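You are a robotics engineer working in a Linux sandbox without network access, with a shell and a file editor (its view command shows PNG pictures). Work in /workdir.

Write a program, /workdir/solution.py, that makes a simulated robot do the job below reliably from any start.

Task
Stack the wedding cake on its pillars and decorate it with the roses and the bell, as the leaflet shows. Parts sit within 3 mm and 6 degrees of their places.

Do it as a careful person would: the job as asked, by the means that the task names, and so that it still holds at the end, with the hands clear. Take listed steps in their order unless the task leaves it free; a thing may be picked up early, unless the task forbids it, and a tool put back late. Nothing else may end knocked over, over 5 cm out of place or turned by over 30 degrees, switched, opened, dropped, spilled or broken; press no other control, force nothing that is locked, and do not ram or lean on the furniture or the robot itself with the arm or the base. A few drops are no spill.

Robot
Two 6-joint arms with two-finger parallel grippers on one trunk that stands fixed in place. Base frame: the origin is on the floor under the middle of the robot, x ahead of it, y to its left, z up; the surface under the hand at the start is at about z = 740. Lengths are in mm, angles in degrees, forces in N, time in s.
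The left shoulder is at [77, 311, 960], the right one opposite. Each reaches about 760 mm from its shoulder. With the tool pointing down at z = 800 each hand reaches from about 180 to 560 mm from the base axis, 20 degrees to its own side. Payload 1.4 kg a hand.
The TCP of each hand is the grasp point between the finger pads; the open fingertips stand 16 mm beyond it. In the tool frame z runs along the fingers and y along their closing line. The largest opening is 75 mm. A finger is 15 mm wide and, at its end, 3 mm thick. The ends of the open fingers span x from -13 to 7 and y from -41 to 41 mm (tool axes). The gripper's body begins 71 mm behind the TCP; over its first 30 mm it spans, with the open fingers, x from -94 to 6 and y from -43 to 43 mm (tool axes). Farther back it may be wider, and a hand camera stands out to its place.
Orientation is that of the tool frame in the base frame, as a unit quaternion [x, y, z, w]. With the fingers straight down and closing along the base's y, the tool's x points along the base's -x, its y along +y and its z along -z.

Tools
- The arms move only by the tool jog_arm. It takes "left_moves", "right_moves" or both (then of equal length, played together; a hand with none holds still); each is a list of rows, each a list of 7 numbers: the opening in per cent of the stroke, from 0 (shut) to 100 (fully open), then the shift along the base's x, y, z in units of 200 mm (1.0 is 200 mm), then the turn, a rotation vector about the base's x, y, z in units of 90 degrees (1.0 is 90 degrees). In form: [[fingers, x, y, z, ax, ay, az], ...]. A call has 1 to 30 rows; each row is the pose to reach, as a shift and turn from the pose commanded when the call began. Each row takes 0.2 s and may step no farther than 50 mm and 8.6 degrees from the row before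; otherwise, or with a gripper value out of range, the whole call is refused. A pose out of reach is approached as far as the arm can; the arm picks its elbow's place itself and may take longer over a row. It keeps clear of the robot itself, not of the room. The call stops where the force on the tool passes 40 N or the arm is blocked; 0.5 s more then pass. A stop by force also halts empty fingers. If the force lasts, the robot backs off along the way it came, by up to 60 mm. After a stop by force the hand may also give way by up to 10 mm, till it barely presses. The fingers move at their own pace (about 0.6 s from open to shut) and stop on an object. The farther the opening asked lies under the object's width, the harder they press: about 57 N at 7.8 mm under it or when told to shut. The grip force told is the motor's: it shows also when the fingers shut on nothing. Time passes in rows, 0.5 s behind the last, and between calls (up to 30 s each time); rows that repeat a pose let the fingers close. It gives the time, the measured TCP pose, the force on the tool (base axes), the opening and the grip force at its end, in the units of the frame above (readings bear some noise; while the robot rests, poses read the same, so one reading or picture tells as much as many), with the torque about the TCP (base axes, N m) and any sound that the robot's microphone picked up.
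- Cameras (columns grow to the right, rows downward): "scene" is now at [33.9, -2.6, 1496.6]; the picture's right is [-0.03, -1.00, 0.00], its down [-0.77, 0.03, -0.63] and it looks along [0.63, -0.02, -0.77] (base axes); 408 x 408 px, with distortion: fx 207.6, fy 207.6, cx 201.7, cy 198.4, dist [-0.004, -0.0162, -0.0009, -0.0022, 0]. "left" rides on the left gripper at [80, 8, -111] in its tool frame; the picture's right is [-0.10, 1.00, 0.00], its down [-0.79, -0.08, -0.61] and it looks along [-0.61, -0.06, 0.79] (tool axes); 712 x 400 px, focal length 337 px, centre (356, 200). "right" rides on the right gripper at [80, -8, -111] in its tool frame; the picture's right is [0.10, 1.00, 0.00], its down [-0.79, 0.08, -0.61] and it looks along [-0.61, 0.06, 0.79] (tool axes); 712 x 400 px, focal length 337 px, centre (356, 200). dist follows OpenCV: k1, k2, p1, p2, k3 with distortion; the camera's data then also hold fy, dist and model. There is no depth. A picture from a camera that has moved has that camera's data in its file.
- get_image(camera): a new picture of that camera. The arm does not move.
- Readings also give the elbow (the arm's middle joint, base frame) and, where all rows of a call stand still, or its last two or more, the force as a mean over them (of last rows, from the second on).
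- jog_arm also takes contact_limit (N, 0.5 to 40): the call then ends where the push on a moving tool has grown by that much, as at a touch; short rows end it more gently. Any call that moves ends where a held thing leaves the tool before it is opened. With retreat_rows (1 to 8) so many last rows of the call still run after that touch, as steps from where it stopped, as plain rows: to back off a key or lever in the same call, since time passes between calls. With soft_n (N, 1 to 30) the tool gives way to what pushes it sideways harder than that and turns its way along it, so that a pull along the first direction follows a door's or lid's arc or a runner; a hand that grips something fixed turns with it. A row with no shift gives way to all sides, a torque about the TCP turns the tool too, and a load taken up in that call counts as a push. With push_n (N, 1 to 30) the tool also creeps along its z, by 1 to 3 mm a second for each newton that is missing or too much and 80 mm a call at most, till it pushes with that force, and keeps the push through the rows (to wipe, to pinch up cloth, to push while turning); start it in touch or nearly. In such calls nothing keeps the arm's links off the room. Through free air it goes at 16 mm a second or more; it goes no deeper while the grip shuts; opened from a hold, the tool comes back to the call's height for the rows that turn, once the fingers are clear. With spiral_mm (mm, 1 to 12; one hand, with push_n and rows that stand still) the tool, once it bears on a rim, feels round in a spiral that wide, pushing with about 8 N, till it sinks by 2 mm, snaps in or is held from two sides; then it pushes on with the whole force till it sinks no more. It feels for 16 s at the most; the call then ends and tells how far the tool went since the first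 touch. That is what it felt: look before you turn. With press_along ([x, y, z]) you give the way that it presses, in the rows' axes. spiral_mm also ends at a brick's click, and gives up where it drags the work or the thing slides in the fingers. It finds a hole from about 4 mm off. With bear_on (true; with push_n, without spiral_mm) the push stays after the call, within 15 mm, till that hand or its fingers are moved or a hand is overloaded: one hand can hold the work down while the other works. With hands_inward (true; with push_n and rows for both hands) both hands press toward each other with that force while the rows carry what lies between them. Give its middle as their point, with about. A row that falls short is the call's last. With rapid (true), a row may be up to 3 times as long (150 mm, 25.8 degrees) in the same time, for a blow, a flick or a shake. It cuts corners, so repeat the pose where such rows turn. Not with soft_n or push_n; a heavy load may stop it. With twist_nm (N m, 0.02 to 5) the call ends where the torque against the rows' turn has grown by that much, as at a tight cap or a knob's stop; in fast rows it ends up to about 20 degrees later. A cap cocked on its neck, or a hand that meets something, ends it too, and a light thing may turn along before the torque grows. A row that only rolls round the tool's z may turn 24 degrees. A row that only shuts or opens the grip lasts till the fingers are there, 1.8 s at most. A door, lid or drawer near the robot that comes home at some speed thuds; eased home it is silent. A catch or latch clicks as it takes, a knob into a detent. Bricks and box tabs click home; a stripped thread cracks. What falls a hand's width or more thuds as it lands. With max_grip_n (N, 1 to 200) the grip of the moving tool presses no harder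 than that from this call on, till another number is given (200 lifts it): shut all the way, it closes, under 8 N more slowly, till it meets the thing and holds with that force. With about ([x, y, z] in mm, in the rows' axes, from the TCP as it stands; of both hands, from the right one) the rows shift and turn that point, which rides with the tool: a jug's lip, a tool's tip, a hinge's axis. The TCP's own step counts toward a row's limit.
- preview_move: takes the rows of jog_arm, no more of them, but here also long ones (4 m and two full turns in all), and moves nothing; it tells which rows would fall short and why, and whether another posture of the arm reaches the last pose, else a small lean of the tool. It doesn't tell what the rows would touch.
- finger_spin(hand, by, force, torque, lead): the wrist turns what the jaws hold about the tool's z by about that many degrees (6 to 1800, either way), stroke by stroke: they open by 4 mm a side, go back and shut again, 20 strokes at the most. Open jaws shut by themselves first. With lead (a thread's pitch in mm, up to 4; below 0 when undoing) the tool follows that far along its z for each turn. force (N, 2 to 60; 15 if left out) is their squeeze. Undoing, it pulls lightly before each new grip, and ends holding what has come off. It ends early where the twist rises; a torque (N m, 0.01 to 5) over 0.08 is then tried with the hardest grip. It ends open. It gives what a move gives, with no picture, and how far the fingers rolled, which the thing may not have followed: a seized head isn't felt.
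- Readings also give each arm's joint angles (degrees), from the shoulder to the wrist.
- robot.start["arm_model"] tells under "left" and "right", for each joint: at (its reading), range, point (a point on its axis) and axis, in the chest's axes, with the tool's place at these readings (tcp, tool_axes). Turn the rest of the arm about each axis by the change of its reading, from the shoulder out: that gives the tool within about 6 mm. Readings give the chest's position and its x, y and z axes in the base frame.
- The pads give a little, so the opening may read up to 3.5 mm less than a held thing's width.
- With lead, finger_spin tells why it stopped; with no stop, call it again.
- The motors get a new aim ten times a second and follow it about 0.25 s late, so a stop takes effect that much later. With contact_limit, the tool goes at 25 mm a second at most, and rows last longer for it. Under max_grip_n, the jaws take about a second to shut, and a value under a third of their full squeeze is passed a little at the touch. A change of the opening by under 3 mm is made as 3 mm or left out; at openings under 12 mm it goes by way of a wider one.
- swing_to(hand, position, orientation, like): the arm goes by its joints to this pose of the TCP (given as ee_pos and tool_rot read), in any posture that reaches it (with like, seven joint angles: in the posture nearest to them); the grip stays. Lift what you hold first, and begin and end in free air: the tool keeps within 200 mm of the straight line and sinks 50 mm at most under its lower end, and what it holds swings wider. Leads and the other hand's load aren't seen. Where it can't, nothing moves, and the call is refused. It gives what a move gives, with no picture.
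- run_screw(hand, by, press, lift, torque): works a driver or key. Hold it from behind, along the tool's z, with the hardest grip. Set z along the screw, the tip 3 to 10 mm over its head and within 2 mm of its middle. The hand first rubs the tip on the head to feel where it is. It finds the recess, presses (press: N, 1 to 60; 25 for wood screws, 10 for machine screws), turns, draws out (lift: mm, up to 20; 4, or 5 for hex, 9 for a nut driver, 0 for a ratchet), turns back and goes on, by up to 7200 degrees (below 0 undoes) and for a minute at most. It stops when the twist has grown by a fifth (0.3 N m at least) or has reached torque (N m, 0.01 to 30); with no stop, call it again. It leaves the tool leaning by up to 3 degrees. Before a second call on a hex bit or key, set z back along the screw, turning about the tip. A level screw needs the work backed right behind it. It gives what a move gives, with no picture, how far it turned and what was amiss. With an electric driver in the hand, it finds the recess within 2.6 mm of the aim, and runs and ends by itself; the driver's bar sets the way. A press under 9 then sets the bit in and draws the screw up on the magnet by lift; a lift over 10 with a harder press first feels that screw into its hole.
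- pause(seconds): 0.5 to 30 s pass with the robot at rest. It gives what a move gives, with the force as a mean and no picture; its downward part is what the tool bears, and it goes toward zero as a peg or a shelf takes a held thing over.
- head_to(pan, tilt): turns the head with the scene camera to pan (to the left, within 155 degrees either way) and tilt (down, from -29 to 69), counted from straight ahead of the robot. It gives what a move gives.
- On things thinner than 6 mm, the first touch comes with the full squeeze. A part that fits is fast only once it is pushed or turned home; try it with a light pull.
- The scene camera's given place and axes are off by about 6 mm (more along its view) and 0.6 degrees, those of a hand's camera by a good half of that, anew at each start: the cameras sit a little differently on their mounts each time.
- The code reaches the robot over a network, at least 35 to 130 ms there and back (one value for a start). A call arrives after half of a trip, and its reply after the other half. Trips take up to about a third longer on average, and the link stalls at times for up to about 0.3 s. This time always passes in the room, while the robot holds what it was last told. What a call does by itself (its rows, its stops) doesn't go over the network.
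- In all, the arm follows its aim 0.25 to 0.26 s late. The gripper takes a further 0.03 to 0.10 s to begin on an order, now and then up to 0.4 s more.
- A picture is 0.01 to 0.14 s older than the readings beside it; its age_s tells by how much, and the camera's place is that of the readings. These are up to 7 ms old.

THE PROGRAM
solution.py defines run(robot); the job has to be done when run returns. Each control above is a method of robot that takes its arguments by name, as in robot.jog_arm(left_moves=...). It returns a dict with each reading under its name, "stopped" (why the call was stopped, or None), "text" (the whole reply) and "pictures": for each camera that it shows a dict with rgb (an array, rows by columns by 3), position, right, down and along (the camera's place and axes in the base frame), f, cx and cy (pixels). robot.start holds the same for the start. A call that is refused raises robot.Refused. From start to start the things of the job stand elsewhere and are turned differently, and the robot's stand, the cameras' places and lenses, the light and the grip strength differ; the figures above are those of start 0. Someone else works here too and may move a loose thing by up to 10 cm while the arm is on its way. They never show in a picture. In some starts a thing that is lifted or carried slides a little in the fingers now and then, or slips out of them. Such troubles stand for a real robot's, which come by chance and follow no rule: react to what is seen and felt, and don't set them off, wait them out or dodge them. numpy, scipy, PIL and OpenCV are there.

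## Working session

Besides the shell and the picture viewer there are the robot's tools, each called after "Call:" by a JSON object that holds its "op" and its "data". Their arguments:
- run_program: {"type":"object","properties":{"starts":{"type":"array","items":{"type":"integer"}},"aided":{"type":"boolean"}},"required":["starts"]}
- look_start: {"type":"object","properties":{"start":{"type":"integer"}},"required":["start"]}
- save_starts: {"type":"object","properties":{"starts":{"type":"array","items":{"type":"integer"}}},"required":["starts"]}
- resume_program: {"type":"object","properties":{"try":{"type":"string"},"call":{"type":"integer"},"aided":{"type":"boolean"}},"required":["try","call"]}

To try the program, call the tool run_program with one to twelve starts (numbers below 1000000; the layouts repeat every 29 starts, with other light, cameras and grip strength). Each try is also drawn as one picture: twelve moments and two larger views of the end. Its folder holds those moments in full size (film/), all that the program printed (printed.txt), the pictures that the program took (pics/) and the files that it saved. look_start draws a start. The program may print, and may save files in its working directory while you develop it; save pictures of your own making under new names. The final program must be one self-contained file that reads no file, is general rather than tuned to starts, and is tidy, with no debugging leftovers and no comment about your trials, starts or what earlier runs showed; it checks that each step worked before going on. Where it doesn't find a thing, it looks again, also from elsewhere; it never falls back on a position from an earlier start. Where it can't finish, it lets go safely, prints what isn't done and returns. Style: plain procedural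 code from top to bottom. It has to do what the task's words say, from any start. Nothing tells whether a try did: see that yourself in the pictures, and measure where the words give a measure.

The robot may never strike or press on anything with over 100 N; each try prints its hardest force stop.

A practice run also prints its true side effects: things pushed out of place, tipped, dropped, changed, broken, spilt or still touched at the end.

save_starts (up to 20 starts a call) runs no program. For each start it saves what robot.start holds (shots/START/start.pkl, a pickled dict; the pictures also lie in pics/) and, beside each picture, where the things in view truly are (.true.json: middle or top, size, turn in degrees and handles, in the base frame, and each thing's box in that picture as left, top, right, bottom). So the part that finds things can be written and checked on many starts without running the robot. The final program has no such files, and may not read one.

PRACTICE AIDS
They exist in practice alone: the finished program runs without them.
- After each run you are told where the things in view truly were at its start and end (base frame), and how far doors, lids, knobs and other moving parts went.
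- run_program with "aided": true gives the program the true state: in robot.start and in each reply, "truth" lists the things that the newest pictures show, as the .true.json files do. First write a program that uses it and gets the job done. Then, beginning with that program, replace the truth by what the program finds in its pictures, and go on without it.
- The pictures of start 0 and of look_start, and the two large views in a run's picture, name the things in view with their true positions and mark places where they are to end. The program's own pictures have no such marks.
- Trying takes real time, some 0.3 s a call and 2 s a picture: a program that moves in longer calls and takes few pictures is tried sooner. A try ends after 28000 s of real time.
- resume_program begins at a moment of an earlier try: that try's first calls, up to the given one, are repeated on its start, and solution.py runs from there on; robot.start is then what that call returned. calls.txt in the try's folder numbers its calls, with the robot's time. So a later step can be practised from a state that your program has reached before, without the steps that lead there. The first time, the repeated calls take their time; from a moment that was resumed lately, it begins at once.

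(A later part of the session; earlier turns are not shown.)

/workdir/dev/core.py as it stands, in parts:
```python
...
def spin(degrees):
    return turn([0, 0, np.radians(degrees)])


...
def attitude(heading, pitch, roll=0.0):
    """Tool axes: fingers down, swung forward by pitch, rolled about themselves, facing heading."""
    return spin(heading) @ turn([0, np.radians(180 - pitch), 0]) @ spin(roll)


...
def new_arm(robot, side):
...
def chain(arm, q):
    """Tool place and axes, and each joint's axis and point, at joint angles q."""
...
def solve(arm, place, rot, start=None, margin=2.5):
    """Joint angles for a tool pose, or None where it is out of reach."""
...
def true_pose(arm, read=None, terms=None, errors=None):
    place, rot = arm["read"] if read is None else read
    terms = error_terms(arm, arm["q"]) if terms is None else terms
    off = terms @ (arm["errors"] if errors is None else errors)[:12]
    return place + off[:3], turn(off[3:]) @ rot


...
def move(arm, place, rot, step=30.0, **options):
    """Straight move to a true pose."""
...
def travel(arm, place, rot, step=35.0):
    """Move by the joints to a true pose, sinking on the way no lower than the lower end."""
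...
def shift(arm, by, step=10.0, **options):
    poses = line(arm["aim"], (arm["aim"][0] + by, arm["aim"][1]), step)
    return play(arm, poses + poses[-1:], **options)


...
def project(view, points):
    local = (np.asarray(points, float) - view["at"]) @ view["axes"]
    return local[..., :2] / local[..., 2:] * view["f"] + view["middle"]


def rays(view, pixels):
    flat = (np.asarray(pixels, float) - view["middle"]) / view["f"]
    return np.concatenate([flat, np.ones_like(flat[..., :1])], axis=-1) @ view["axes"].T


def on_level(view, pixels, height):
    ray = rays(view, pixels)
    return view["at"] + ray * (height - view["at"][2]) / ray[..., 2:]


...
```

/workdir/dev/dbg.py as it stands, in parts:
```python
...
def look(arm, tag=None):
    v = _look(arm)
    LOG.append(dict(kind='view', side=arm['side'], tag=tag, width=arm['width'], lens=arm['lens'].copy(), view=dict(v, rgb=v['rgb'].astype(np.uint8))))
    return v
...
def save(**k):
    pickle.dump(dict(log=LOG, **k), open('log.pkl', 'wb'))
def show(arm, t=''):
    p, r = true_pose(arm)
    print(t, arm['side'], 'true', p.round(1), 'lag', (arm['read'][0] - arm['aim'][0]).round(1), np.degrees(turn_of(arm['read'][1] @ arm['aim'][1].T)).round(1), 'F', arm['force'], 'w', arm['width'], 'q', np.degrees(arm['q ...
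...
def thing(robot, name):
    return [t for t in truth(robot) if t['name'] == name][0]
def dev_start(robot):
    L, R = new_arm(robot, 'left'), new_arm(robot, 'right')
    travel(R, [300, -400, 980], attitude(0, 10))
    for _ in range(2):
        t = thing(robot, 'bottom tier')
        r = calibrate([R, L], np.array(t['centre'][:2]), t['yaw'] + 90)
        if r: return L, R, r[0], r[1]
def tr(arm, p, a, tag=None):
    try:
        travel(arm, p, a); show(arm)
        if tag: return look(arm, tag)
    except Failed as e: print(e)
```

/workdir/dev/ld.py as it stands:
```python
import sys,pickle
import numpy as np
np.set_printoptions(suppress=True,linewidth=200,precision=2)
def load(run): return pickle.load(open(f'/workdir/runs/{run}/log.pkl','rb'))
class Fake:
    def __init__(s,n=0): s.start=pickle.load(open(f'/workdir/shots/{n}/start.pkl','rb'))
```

View /workdir/tmp/m.png

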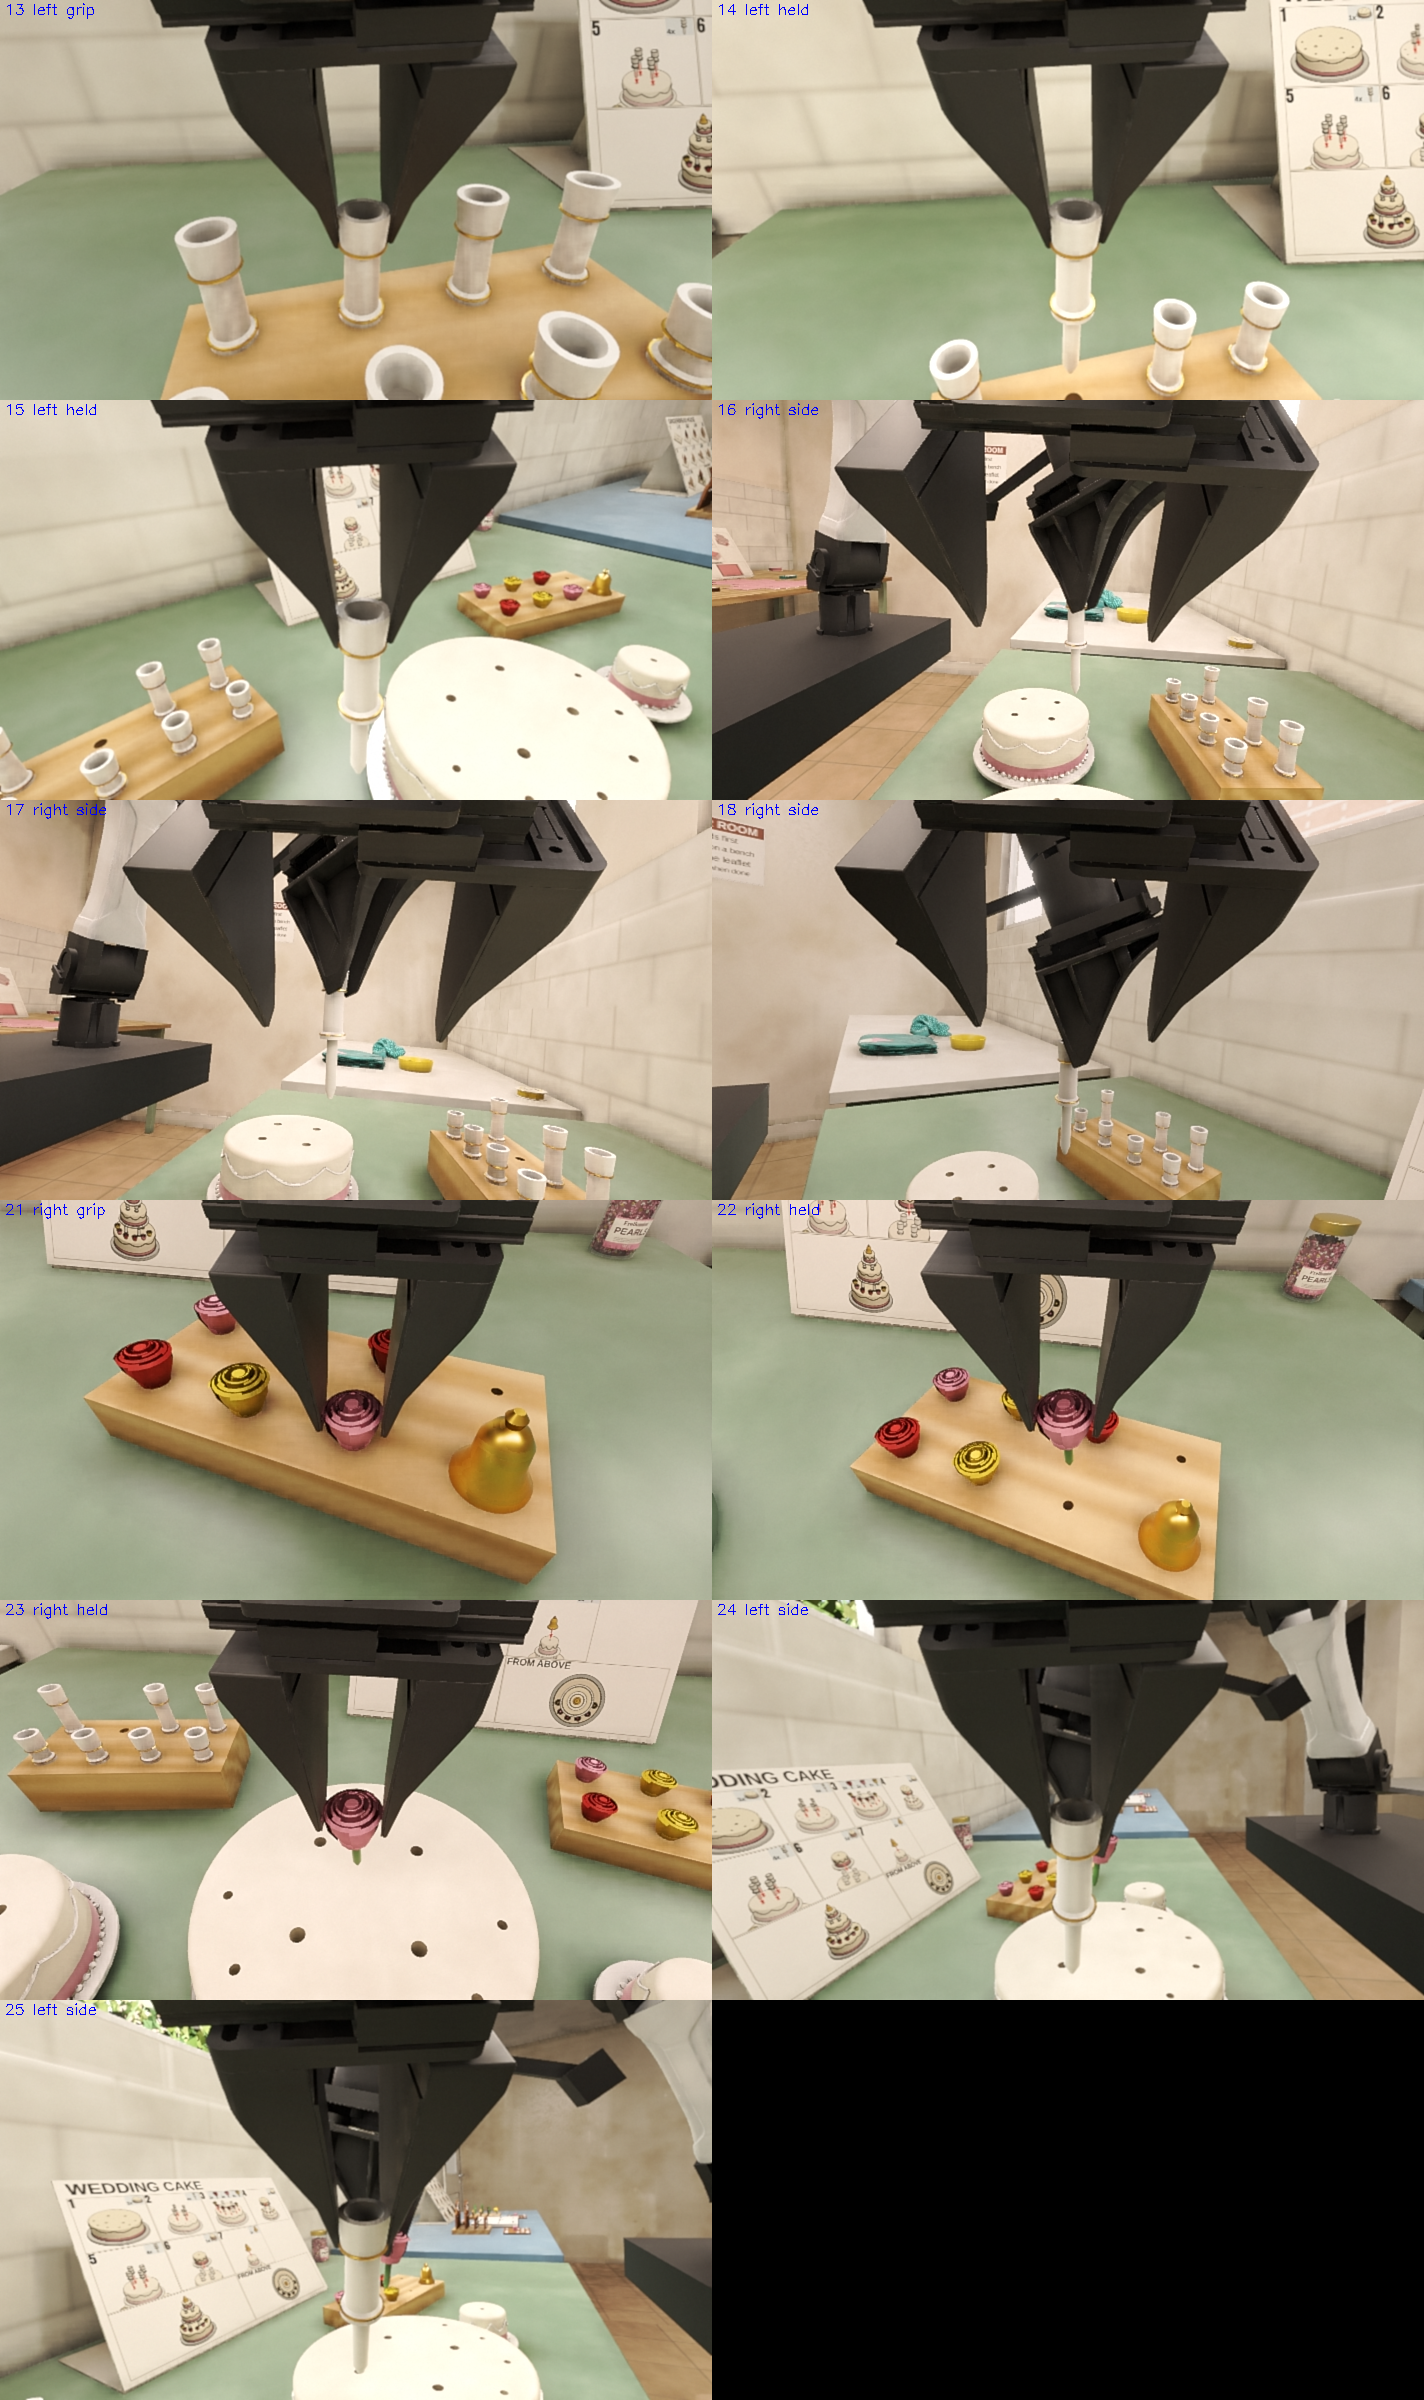

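```bash
cd /workdir && cat > tmp/a.py <<'EOF'
import sys; sys.path.insert(0,'/workdir/dev')
from ld import *; from core import *
V=[l for l in load('008_start0')['log'] if l['kind']=='view']
def tri(obs):
    A=0;b=0
    for i,(x,y) in obs:
        v=V[i]['view']; r=rays(v,[711-x,399-y]); P=np.eye(3)-np.outer(r,r)/(r@r); A=A+P; b=b+P@v['at']
    return np.linalg.solve(A,b)
print('slab',tri([(16,(238,219)),(17,(211,246)),(18,(57,283))]),tri([(16,(237,252)),(17,(210,279))]))
for i,p in [(16,(238,219)),(16,(0,322)),(17,(211,246)),(24,(533,218))]:
    print([on_level(V[i]['view'],[711-p[0],399-p[1]],z) for z in (880,893)])
print('table edge',on_level(V[16]['view'],[711-212,399-398],740),on_level(V[16]['view'],[711-305,399-250],740))
# overlay profile guesses
def crop(i,x0,y0,w,h,s,rings,base):
    v=V[i]['view']; im=cv2.resize(v['rgb'][::-1,::-1,::-1][y0:y0+h,x0:x0+w],None,fx=s,fy=s,interpolation=cv2.INTER_CUBIC)
    a=np.linspace(0,2*np.pi,24,endpoint=False)
    for r,z in rings:
        uv=project(v,np.c_[r*np.cos(a),r*np.sin(a),0*a+z]+base); uv=([711,399]-uv-[x0,y0]+.5)*s
        for p in uv: cv2.circle(im,tuple(p.astype(int)),1,(255,0,0),-1)
    return im
rings=[(10,840),(7,840),(10,825),(9.5,790)]
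ims=[crop(13,320,180,90,200,4,rings,[599.3,255.3,0]),crop(14,320,180,90,200,4,[(r,z+65.5) for r,z in rings]+[(3.5,755+65.5),(1,746+65.5)],[599.2,255.1,0]),crop(17,290,140,90,200,4,[],0),crop(25,320,190,90,200,4,[],0)]
cv2.imwrite('tmp/m.png',np.hstack(ims))
EOF
python3 tmp/a.py
```

```text
slab [164.08 432.55 855.66] [168.84 423.04 798.15]
[array([206.66, 325.09, 880.  ]), array([230.22, 267.81, 893.  ])]
[array([195.28,   9.26, 880.  ]), array([220.17, -10.97, 893.  ])]
[array([258.87, 234.82, 880.  ]), array([304.44, 140.13, 893.  ])]
[array([ 213.13, -281.56,  880.  ]), array([ 232.22, -216.91,  893.  ])]
table edge [261.44 132.98 740.  ] [246.65 647.58 740.  ]
```

View /workdir/tmp/m.png

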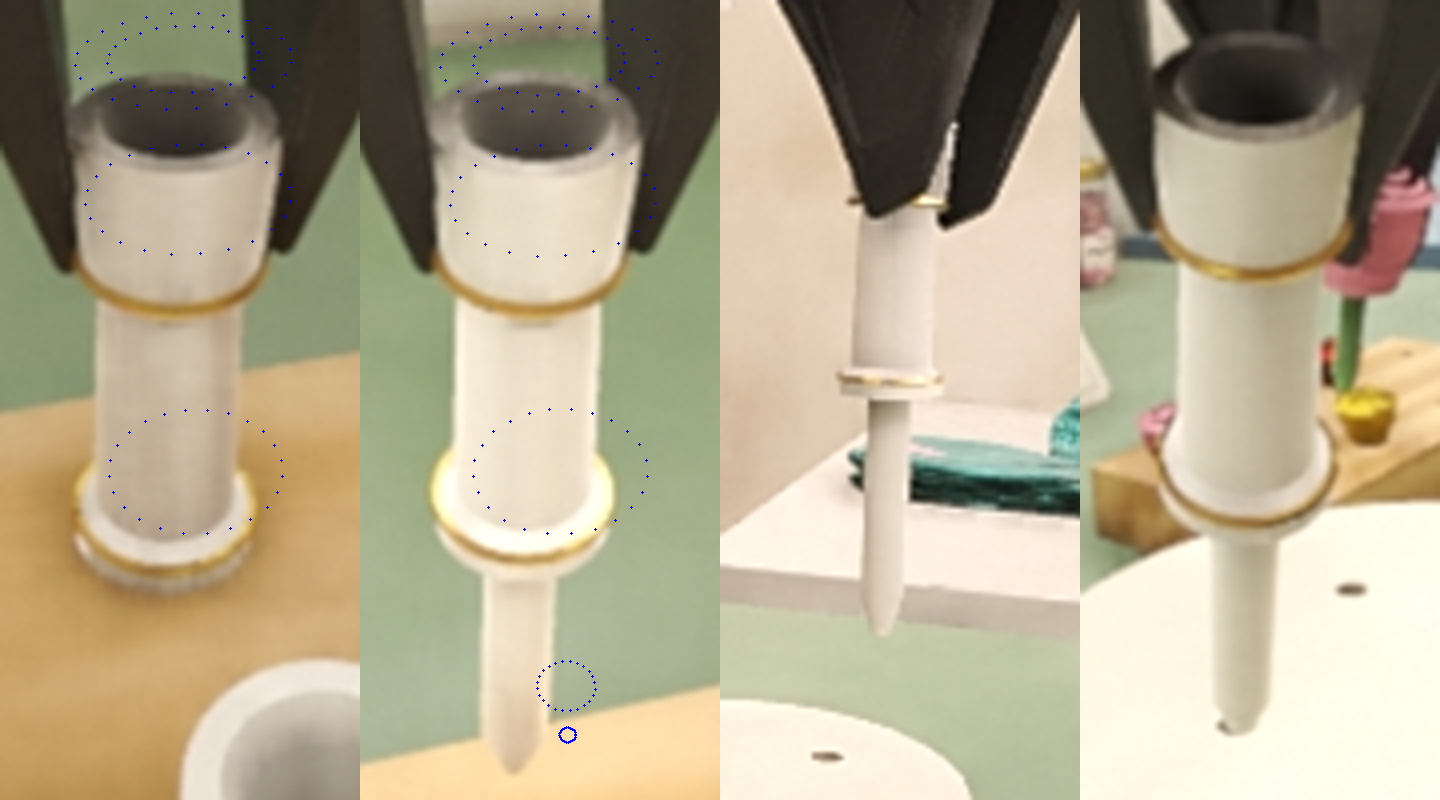

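```bash
cd /workdir && cat > tmp/a.py <<'EOF'
import sys,json; sys.path.insert(0,'/workdir/dev')
from ld import *; from core import *
L=new_arm(Fake(0),'left')
def best(p,R):
    for q0 in ([-20,20,110,40,20,-60],[-20,20,110,40,160,60],[-20,20,110,40,20,60],[-20,20,110,40,160,-60],[0,20,110,-50,90,90],[0,20,110,-50,90,-90]):
        q=solve(L,p,R,np.radians(q0))
        if q is not None: return q
for c in ([308,188],[357,212],[430,194],[365,235]):
  for head in (-120,-105,-90,-75,-60,-45):
    out=[]
    for roll in(90,-90):
        r=None
        for pit in range(0,40,2):
            R=attitude(head,90-pit,roll); d=spin(head)[:,0]
            up=R[:,1]*np.sign(R[2,1])
            qs=[best(np.r_[c,744]-d*k-16*R[:,2]+39*up,R) for k in(85,45)]
            if all(q is not None for q in qs): r=(pit,np.degrees(qs[1]).round(),chain(L,qs[1])[3][3].round()); break
        out.append(r)
    print(c,head,*[('%d %s %s'%o if o else '-') for o in out],sep=' | ')
print(attitude(-90,90,90))
EOF
python3 tmp/a.py
```

```text
[308, 188] | -120 | 24 [-14.  57. 103.  77.  49. 112.] [428. 395. 894.] | 30 [ -4.  59.  88.  77.  44. -53.] [489. 328. 922.]
[308, 188] | -105 | 14 [-22.  61. 110.  76.  39. 108.] [384. 430. 854.] | 20 [-12.  61.  94.  76.  33. -56.] [459. 385. 889.]
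[308, 188] | -90 | 4 [-29.  69. 116.  77.  29.  97.] [328. 447. 806.] | 12 [-19.  62. 103.  72.  23. -60.] [411. 424. 860.]
[308, 188] | -75 | 0 [-33.  74. 126.  71.  18.  90.] [268. 437. 783.] | 4 [-27.  67. 111.  72.  12. -71.] [355. 447. 820.]
[308, 188] | -60 | - | 6 [-30.  51. 147. -14.   6.  -4.] [239. 405. 876.]
[308, 188] | -45 | 0 [163. 115. 154.   1. 152.  90.] [ 46. 295. 783.] | 24 [-22.  49. 172. -82.  33.  46.] [156. 339. 910.]
[357, 212] | -120 | - | -
[357, 212] | -105 | - | 28 [-12.  62.  82.  76.  38. -47.] [495. 392. 920.]
[357, 212] | -90 | 10 [-27.  64. 107.  77.  29. 109.] [374. 461. 841.] | 18 [-19.  62.  92.  71.  26. -48.] [451. 436. 890.]
[357, 212] | -75 | 2 [-31.  70. 116.  77.  16.  97.] [319. 457. 799.] | 8 [-26.  64. 103.  66.  13. -54.] [396. 462. 853.]
[357, 212] | -60 | - | 6 [-29.  51. 137. -13.   6.   5.] [278. 423. 876.]
[357, 212] | -45 | - | 16 [-27.  53. 160. -80.  24.  50.] [191. 367. 882.]
[430, 194] | -120 | - | -
[430, 194] | -105 | - | 38 [ -5.  66.  64.  74.  42. -31.] [545. 344. 955.]
[430, 194] | -90 | - | 20 [-13.  68.  73.  71.  24. -34.] [512. 406. 906.]
[430, 194] | -75 | - | 8 [-18.  63.  95.  45.   9. -23.] [443. 427. 876.]
[430, 194] | -60 | - | 4 [-20.  64. 132. -83.  10.  68.] [292. 386. 824.]
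[430, 194] | -45 | - | 14 [-17.  56. 148. -85.  31.  66.] [248. 357. 860.]
[365, 235] | -120 | - | -
[365, 235] | -105 | - | 32 [-14.  61.  80.  76.  42. -46.] [498. 407. 932.]
[365, 235] | -90 | 14 [-29.  62. 105.  76.  32. 113.] [378. 480. 859.] | 20 [-22.  63.  88.  75.  29. -49.] [458. 457. 895.]
[365, 235] | -75 | 4 [-34.  68. 113.  77.  20. 101.] [324. 481. 811.] | 10 [-28.  64.  98.  70.  17. -54.] [403. 485. 859.]
[365, 235] | -60 | 0 [-36.  73. 123.  74.   6.  90.] [273. 453. 783.] | 4 [-33.  59. 117.  42.   5. -39.] [330. 476. 854.]
[365, 235] | -45 | - | 10 [-33.  57. 155. -81.  15.  50.] [196. 389. 863.]
[[ 1.  0.  0.]
 [ 0.  0. -1.]
 [-0.  1.  0.]]
```

```bash
cd /workdir && ls dev runs && cat dev/core.py dev/cal.py dev/dbg.py > solution.py; cat >> solution.py <<'EOF'
def low_tip(arm):
    p,r=true_pose(arm); s=-np.sign(r[2,1])
    return p+r@[0,s*(arm['width']/2+3),16]
def flat(tip,head,pit,roll,w=75):
    r=attitude(head,90-pit,roll); s=-np.sign(r[2,1])
    return np.array(tip,float)-r@[0,s*(w/2+3),16],r
def run(robot):
    try:
        L,R,cake,yaw=dev_start(robot)
        t=thing(robot,'middle tier'); c=np.array(t['centre'][:2]+[0.]); print(t)
        head=-66; d=spin(head)[:,0]
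        tr(R,[330,60,860],attitude(75,35))
        tr(L,*flat(c-100*d+[0,0,830],head,30,-90))
        for pit in (30,20,14,10,7):
            try:
                travel(L,*flat(c-100*d+[0,0,800],head,pit,-90))
                move(L,*flat(c-100*d+[0,0,770],head,pit,-90),10)
            except Failed as e:
                print(pit,e); continue
            o=[]
            for k in range(16):
                st=shift(L,[0,0,-3]); lag=L['read'][0][2]-L['aim'][0][2]
                o.append('%.1f/%.1f/%.0f'%(low_tip(L)[2],lag,L['force'][2]))
                if st or lag>9: break
            print(pit,' '.join(o)); show(L)
            look(L,'p%d'%pit); look(R,'p%d'%pit)
            shift(L,[0,0,40])
    finally:
        save()
EOF
```

```text
dev:
an_cal.py
an_cal2.py
an_n.py
an_ramp.py
an_tip.py
cal.py
core.py
dbg.py
ld.py
lib0.py
lib1.py
mont.py
views.py

runs:
002_start1
003_start0
004_start1
004_start2
004_start29
004_start3
004_start30
004_start4
004_start5
004_start6
004_start7
004_start8
005_start0
005_start29
006_start0
007_start0
008_start0
```

Call:
{"op": "run_program", "data": {"starts": [0], "aided": true}}

```text
start 0: the program ran to its end; ended at 125 s after 109 calls; force stops 0; side effects: none; picture: runs/009_start0/film.png
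truly, at the start (base frame, mm): bottom tier middle [407.0, -27.0, 778.0], turned -91.0 degrees; middle tier middle [357.0, 212.0, 773.0], turned -93.0 degrees; top tier middle [365.0, -219.0, 768.0], turned -110.0 degrees; bell topper middle [486.0, -406.0, 778.0], turned -105.0 degrees; tall pillar middle [593.0, 307.0, 793.0], turned -83.0 degrees; short pillar middle [539.0, 300.0, 788.0], turned -83.0 degrees; tall pillar middle [599.0, 255.0, 793.0], turned -83.0 degrees; short pillar middle [546.0, 248.0, 788.0], turned -83.0 degrees; tall pillar middle [606.0, 204.0, 793.0], turned -83.0 degrees; short pillar middle [552.0, 197.0, 788.0], turned -83.0 degrees; tall pillar middle [612.0, 152.0, 793.0], turned -83.0 degrees; short pillar middle [559.0, 145.0, 788.0], turned -83.0 degrees; rose pick middle [575.0, -306.0, 770.0], turned -105.0 degrees; rose pick middle [502.0, -348.0, 770.0], turned -105.0 degrees; rose pick middle [533.0, -232.0, 770.0], turned -105.0 degrees; rose pick middle [560.0, -364.0, 770.0], turned -105.0 degrees
truly, at the end (base frame, mm): bottom tier middle [319.0, -46.0, 778.0], turned -91.0 degrees; middle tier middle [357.0, 212.0, 773.0], turned -93.0 degrees; top tier middle [365.0, -219.0, 768.0], turned -110.0 degrees; tall pillar middle [593.0, 307.0, 793.0], turned -83.0 degrees; short pillar middle [539.0, 300.0, 788.0], turned -83.0 degrees; tall pillar middle [599.0, 255.0, 793.0], turned -83.0 degrees; short pillar middle [546.0, 248.0, 788.0], turned -83.0 degrees; tall pillar middle [606.0, 204.0, 793.0], turned -83.0 degrees; short pillar middle [552.0, 197.0, 788.0], turned -83.0 degrees; tall pillar middle [612.0, 152.0, 793.0], turned -83.0 degrees; short pillar middle [559.0, 145.0, 788.0], turned -83.0 degrees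; rose pick middle [575.0, -306.0, 770.0], turned -105.0 degrees; rose pick middle [560.0, -364.0, 770.0], turned -105.0 degrees; rose pick middle [591.0, -248.0, 770.0], turned -105.0 degrees; pillar rack middle [576.0, 226.0, 765.0], turned -83.0 degrees
cal [(0, 9), (0, 8), (0, 9)] 3.679817781875524 [408.9  -26.82  -0.4 ] 
 [ 0.09 -0.27 -0.2  -0.4   0.81  1.13 -0.    0.06 -0.    0.42  0.55  0.4   0.1  -0.06  0.07] [  85.51   -9.79 -113.11] 
 [ 0.    0.    0.    0.    0.    0.   -0.    0.05  0.    0.45  0.6   0.4  -0.    0.    0.  ] [  74.44    9.8  -104.15]
{'name': 'middle tier', 'centre': [357.0, 212.0, 773.0], 'size': [144.0, 144.0, 66.0], 'yaw': -93.0, 'tilt': 0, 'foot_top_z': [740.0, 806.0]}
 right true [330.7  58.9 861.7] lag [ 0.7 -1.1  1.7] [-0.   0.  -0.4] F [ 0.4 -1.6  0.7] w 75.0 q [ 50.  24. 106.  17.  75. -22.]
 left true [319.3 297.6 873. ] lag [ 0.3  0.  -0.1] [ 0.4  0.1 -0.3] F [ 1.3 -0.1  0.5] w 75.0 q [-31.  22. 126.  45.  31. -15.]
30 767.6/0.5/2 765.1/1.0/1 761.8/0.7/0 758.5/0.4/1 755.8/0.7/2 753.0/0.9/1 749.8/0.7/0 746.0/0.0/1 742.8/-0.2/0 741.1/1.1/1 737.6/0.6/1 734.1/0.1/-2 733.6/2.6/4 733.7/5.6/5 733.2/8.2/6 732.8/10.9/8
 left true [319.4 297.8 775.9] lag [ 0.7  0.4 10.9] [-1.4  0.4  1. ] F [-3.1  1.8  8.1] w 74.8 q [-32.  41. 128.  24.  30. -14.]
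20 767.7/0.8/0 764.8/0.9/1 761.2/0.3/0 757.7/-0.2/0 755.2/0.3/0 752.7/0.8/2 749.6/0.7/1 746.2/0.3/1 743.4/0.5/1 740.6/0.7/3 738.0/1.1/1 734.7/0.8/1 733.8/2.8/3 734.2/6.2/6 734.4/9.3/6
 left true [317.2 304.  777.7] lag [ 1.6 -0.2  9.3] [-0.4 -0.5  0.2] F [-3.6 -1.2  6.4] w 74.5 q [-35.  50. 121.  38.  22. -31.]
14 767.7/0.7/0 764.4/0.4/0 762.0/1.0/1 758.8/0.8/0 756.0/1.0/1 752.2/0.3/1 749.7/0.8/1 746.9/1.0/1 743.5/0.6/1 741.7/1.7/2 742.0/4.9/4 742.1/7.9/7 742.7/11.4/9
 left true [314.8 307.5 785.5] lag [ 1.  -0.9 11.4] [-0.9 -0.   0.3] F [-3.1 -2.2  8.6] w 74.5 q [-37.  55. 115.  54.  18. -45.]
10 767.5/0.5/2 764.8/0.8/1 761.5/0.5/4 759.2/1.2/1 757.2/2.2/2 757.0/5.0/3 756.9/7.9/5 757.6/11.6/7
 left true [313.  311.3 800.3] lag [ 0.3  0.1 11.6] [-0.2  0.8 -0.2] F [-1.8 -3.3  6.9] w 75.0 q [-38.  57. 111.  66.  17. -55.]
7 771.1/4.0/2 771.2/7.1/5 772.4/11.3/6
 left true [312.2 313.6 814.5] lag [ 0.3  0.2 11.3] [-0.8  0.7 -0.2] F [-0.9 -1.5  5.8] w 75.0 q [-39.  60. 108.  78.  16. -66.]
```

```bash
cd /workdir; ls; ls dev runs; cat dev/core.py
```

```text
dev
pics
runs
shots
solution.py
start0
tmp
dev:
an_cal.py
an_cal2.py
an_n.py
an_ramp.py
an_tip.py
cal.py
core.py
dbg.py
ld.py
lib0.py
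lib1.py
mont.py
views.py

runs:
002_start1
003_start0
004_start1
004_start2
004_start29
004_start3
004_start30
004_start4
004_start5
004_start6
004_start7
004_start8
005_start0
005_start29
006_start0
007_start0
008_start0
009_start0
import cv2
import numpy as np
from scipy.optimize import least_squares
from scipy.spatial.transform import Rotation

TABLE = 740.0
UP = np.array([0.0, 0.0, 1.0])
JOINTS = [0, 1, 3, 4, 5, 6]
FINGER_TIP = np.array([5.8, 39.2, 14.6])
BOTTOM_TOP = 816.5
PILLAR_HOLES = [(32.5, 32.5), (32.5, -32.5), (-32.5, -32.5), (-32.5, 32.5)]
ROSE_HOLES = [(-80 * np.cos(a), 80 * np.sin(a)) for a in np.radians([80, 48, 16, -16, -48, -80])]
BOTTOM_HOLES = np.array([(x, y, 0.0) for x, y in PILLAR_HOLES + ROSE_HOLES])


class Failed(Exception):
    """A step could not be done."""


def turn(vector):
    return cv2.Rodrigues(np.asarray(vector, float))[0]


def turn_of(matrix):
    return Rotation.from_matrix(matrix).as_rotvec()


def spin(degrees):
    return turn([0, 0, np.radians(degrees)])


def tidy(matrix):
    u, _, vt = np.linalg.svd(matrix)
    return u @ vt


def attitude(heading, pitch, roll=0.0):
    """Tool axes: fingers down, swung forward by pitch, rolled about themselves, facing heading."""
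    return spin(heading) @ turn([0, np.radians(180 - pitch), 0]) @ spin(roll)


def norm(vector):
    return float(np.linalg.norm(vector))


# ---------------------------------------------------------------- arm model

def new_arm(robot, side):
    model = robot.start["arm_model"][side]
    chest = np.array(robot.start["chest position"], float)
    axes = np.array(model["axis"])[JOINTS]
    s = 1 if side == "left" else -1
    arm = {
        "robot": robot, "side": side, "sign": s,
        "zero": np.radians(np.array(model["at"])[JOINTS]),
        "range": np.radians(np.array(model["range"])[JOINTS]),
        "points": np.array(model["point"])[JOINTS] + chest,
        "axes": axes / np.linalg.norm(axes, axis=1)[:, None],
        "tcp": np.array(model["tcp"]) + chest,
        "tool": tidy(np.array(model["tool_axes"]).T),
        "mount": np.array([80.5, 7.9 * s, -111.1]),
        "mount_axes": tidy(np.array([[-0.0975 * s, -0.787, -0.609], [0.995, -0.0768 * s, -0.0597 * s], [0, -0.612, 0.791]])),
        "lens": np.array([80.5, 7.9 * s, -111.1]),
        "errors": np.r_[np.zeros(6), 0, 0.05, 0, 0.45, 0.6, 0.4, np.zeros(3)],
        "opening": 75.0,
    }
    take_reading(arm, robot.start)
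    arm["aim"] = arm["read"]
    return arm


def take_reading(arm, reply):
    side = arm["side"]
    arm["read"] = (np.array(reply[side + "_ee_pos"], float), Rotation.from_quat(reply[side + "_tool_rot"]).as_matrix())
    arm["q"] = np.radians(np.array(reply[side + "_joint angles"])[JOINTS])
    arm["width"] = reply[side + "_width"]
    arm["force"] = np.array(reply[side + "_force"], float)


def chain(arm, q):
    """Tool place and axes, and each joint's axis and point, at joint angles q."""
    rot, shift, axes, points = np.eye(3), np.zeros(3), [], []
    for axis, point, angle in zip(arm["axes"], arm["points"], q - arm["zero"]):
        axes.append(rot @ axis)
        points.append(rot @ point + shift)
        step = turn(axis * angle)
        shift = rot @ (point - step @ point) + shift
        rot = rot @ step
    return rot @ arm["tcp"] + shift, rot @ arm["tool"], np.array(axes), np.array(points)


def solve(arm, place, rot, start=None, margin=2.5):
    """Joint angles for a tool pose, or None where it is out of reach."""
    q = (arm["q"] if start is None else start).copy()
    low, high = arm["range"][:, 0] + np.radians(margin), arm["range"][:, 1] - np.radians(margin)
    for _ in range(50):
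        p, r, axes, points = chain(arm, q)
        miss = np.r_[place - p, 200 * turn_of(rot @ r.T)]
        if norm(miss) < 0.05:
            return q
        jac = np.vstack([np.cross(axes, p - points).T, 200 * axes.T])
        step = np.linalg.solve(jac.T @ jac + 25 * np.eye(6), jac.T @ miss)
        q = np.clip(q + step * min(1, 0.4 / np.abs(step).max()), low, high)
    return None


def error_terms(arm, q):
    """How the joints' offsets and their flex under gravity shift and turn the tool."""
    p, r, axes, points = chain(arm, q)
    masses = [(1.5, (points[1] + points[2]) / 2), (1.0, (points[2] + points[3]) / 2),
              (0.45, points[4]), (0.4, points[5]), (0.75, p + r @ [-35, 0, -95])]
    torque = np.array([sum(axes[i] @ np.cross(at - points[i], -0.00981 * kg * UP) for kg, at in masses[max(i - 1, 0):])
                       for i in range(6)])
    jac = np.radians(np.vstack([np.cross(axes, p - points).T, axes.T]))
    return np.hstack([jac, jac * torque])


def true_pose(arm, read=None, terms=None, errors=None):
    place, rot = arm["read"] if read is None else read
    terms = error_terms(arm, arm["q"]) if terms is None else terms
    off = terms @ (arm["errors"] if errors is None else errors)[:12]
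    return place + off[:3], turn(off[3:]) @ rot


def to_reading(arm, place, rot):
    """The reading, and its joint angles, at which the tool truly has this pose."""
    q = solve(arm, place, rot, margin=0)
    if q is None:
        return None
    off = error_terms(arm, q) @ arm["errors"][:12]
    place, rot = place - off[:3], turn(-off[3:]) @ rot
    q = solve(arm, place, rot, q)
    return None if q is None else (place, rot, q)


# ---------------------------------------------------------------- moving

def play(arm, poses, **options):
    """Send the tool through these poses, one a row. Returns why it stopped, or None."""
    for first in range(0, len(poses), 30):
        part = poses[first:first + 30]
        place, rot = arm["aim"]
        rows = [[arm["opening"] / 0.75, *((p - place) / 200), *(turn_of(r @ rot.T) / (np.pi / 2))] for p, r in part]
        reply = arm["robot"].jog_arm(**{arm["side"] + "_moves": np.array(rows).tolist()}, **options)
        take_reading(arm, reply)
        arm["aim"] = part[-1]
        if reply["stopped"] or norm(arm["aim"][0] - arm["read"][0]) > 25:
            arm["aim"] = arm["read"]
            return reply["stopped"] or "fell short"
    return None


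def line(start, end, step):
    (p0, r0), (p1, r1) = start, end
    swing = turn_of(r1 @ r0.T)
    count = int(max(1, np.ceil(norm(p1 - p0) / step), np.ceil(np.degrees(norm(swing)) / min(7, step / 2))))
    return [(p0 + (p1 - p0) * k / count, turn(swing * k / count) @ r0) for k in range(1, count + 1)]


def move(arm, place, rot, step=30.0, **options):
    """Straight move to a true pose."""
    goal = to_reading(arm, np.asarray(place, float), rot)
    if goal is None:
        raise Failed("the %s arm cannot reach %s" % (arm["side"], np.round(place)))
    poses = line(arm["aim"], goal[:2], step)
    return play(arm, poses + poses[-1:], **options)


def travel(arm, place, rot, step=35.0):
    """Move by the joints to a true pose, sinking on the way no lower than the lower end."""
    goal = to_reading(arm, np.asarray(place, float), rot)
    if goal is None:
        raise Failed("the %s arm cannot reach %s" % (arm["side"], np.round(place)))
    start = solve(arm, *arm["aim"], margin=0)
    start = arm["q"] if start is None else start
    floor = min(arm["aim"][0][2], goal[0][2])
    poses, last = [], arm["aim"]
    for share in np.linspace(0, 1, 121)[1:]:
        p, r = chain(arm, start + (goal[2] - start) * (1 - np.cos(np.pi * share)) / 2)[:2]
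        p[2] = max(p[2], floor)
        if share == 1 or norm(p - last[0]) > step * min(1, 0.3 + 2 * share, 2.3 - 2 * share) or np.degrees(norm(turn_of(r @ last[1].T))) > 5.5:
            poses += line(last, (p, r), 48)
            last = (p, r)
    return play(arm, poses + poses[-1:])


def shift(arm, by, step=10.0, **options):
    poses = line(arm["aim"], (arm["aim"][0] + by, arm["aim"][1]), step)
    return play(arm, poses + poses[-1:], **options)


def set_fingers(arm, opening, rows=3, **options):
    arm["opening"] = opening
    return play(arm, [arm["aim"]] * rows, **options)


# ---------------------------------------------------------------- cameras

def look(arm):
    """A picture of the hand's camera with the true poses of tool and camera."""
    picture = arm["robot"].get_image(camera=arm["side"])["pictures"][arm["side"]]
    rot = tidy(np.c_[picture["right"], picture["down"], picture["along"]]) @ arm["mount_axes"].T
    view = {"rgb": picture["rgb"].astype(np.float32), "f": picture["f"],
            "middle": np.array([picture["cx"], picture["cy"]]) - 0.5,
            "read": (picture["position"] - rot @ arm["mount"], rot), "terms": error_terms(arm, arm["q"])}
    return placed(arm, view, arm["errors"])


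def placed(arm, view, errors):
    place, rot = true_pose(arm, view["read"], view["terms"], errors)
    return dict(view, tool=(place, rot), at=place + rot @ arm["lens"], axes=rot @ arm["mount_axes"] @ turn(np.radians(errors[12:])))


def project(view, points):
    local = (np.asarray(points, float) - view["at"]) @ view["axes"]
    return local[..., :2] / local[..., 2:] * view["f"] + view["middle"]


def rays(view, pixels):
    flat = (np.asarray(pixels, float) - view["middle"]) / view["f"]
    return np.concatenate([flat, np.ones_like(flat[..., :1])], axis=-1) @ view["axes"].T


def on_level(view, pixels, height):
    ray = rays(view, pixels)
    return view["at"] + ray * (height - view["at"][2]) / ray[..., 2:]


def dark_spots(view):
    """Middles of small dark spots on an even, bright ground."""
    grey = view["rgb"].mean(2)
    ground = cv2.morphologyEx(cv2.GaussianBlur(grey, (0, 0), 1), cv2.MORPH_CLOSE, np.ones((33, 33)))
    count, labels, boxes, _ = cv2.connectedComponentsWithStats((grey < 0.72 * ground).astype(np.uint8))
    spots = []
    for i in range(1, count):
        x, y, w, h, area = boxes[i]
        if area < max(10, 0.55 * w * h) or max(w, h) > 32 or min(x, y) < 5 or x + w + 5 > grey.shape[1] or y + h + 5 > grey.shape[0]:
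            continue
        window = np.s_[y - 5:y + h + 5, x - 5:x + w + 5]
        spot = (labels[window] == i).astype(np.uint8)
        ring = grey[window][cv2.dilate(spot, np.ones((9, 9))) > cv2.dilate(spot, np.ones((5, 5)))]
        if ring.mean() < 110 or ring.std() > 0.06 * ring.mean():
            continue
        weight = np.clip((0.85 - grey[window] / ring.mean()) / 0.25, 0, 1) * cv2.dilate(spot, np.ones((5, 5)))
        moments = cv2.moments(weight.astype(np.float32))
        if moments["m00"] > 6:
            spots.append((x - 5 + moments["m10"] / moments["m00"], y - 5 + moments["m01"] / moments["m00"]))
    return np.array(spots).reshape(-1, 2)


def match(found, pattern, near, yaw, reach, swing, slack=3.5):
    """Pair found points (x, y) with a rigid pattern lying near the given place and yaw."""
    found = np.asarray(found)[:, 0] + 1j * np.asarray(found)[:, 1]
    pattern = pattern[:, 0] + 1j * pattern[:, 1]
    best, best_score = None, 0
    for i, j in zip(*np.triu_indices(len(found), 1)):
        for a, b in zip(*np.nonzero(~np.eye(len(pattern), dtype=bool))):
            factor = (found[j] - found[i]) / (pattern[b] - pattern[a])
            middle = found[i] - factor * pattern[a]
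            away, turned = abs(middle - complex(*near[:2])), abs(np.angle(factor * np.exp(-1j * np.radians(yaw)), deg=True))
            if abs(abs(factor) - 1) > 0.1 or away > reach or turned > swing:
                continue
            gaps = np.abs(found[:, None] - middle - factor * pattern)
            score = np.clip(1.5 - gaps.min(0) / slack, 0, 1).sum() - 0.2 * (away / reach + turned / swing)
            if score > best_score:
                best_score = score
                best = ([(gaps[:, k].argmin(), k) for k in range(len(pattern)) if gaps[:, k].min() < 1.5 * slack],
                        np.array([middle.real, middle.imag]), np.angle(factor, deg=True))
    return best


def finger_tips(bright):
    """Where the tips of the two open fingers show in a picture."""
    tips = []
    for left in (215, 395):
        window = bright[115:235, left:left + 105]
        _, labels = cv2.connectedComponents((window < np.percentile(window[-25:], 25) + 30).astype(np.uint8))
        rows, columns = np.nonzero(labels == np.bincount(labels[-1][labels[-1] > 0]).argmax())
        y, x = rows.min() + 115, int(round(columns[rows <= rows.min() + 1].mean())) + left
        patch = bright[y - 6:y + 12, x - 12:x + 13]
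        level = (np.median(patch[:4]) + np.median(patch[10:14, 11:14])) / 2
        rows, columns = np.nonzero(cv2.resize(patch, None, fx=8, fy=8, interpolation=cv2.INTER_CUBIC) < level)
        tips.append(((columns[:1024].mean() + 0.5) / 8 + x - 12.5, (rows[:1024].mean() + 0.5) / 8 + y - 6.5))
    return np.array(tips)


def find_lens(arm, views):
    """The camera's place on the gripper, from where it sees the open fingertips."""
    tips = finger_tips(np.median([view["rgb"].max(2) for view in views], axis=0))
    lines = rays(dict(views[0], axes=arm["mount_axes"]), tips)
    across = [np.eye(3) - np.outer(ray, ray) / (ray @ ray) for ray in lines]
    ends = [FINGER_TIP * [1, -1, 1], FINGER_TIP]
    arm["lens"] = np.linalg.solve(across[0] + across[1], across[0] @ ends[0] + across[1] @ ends[1])
```

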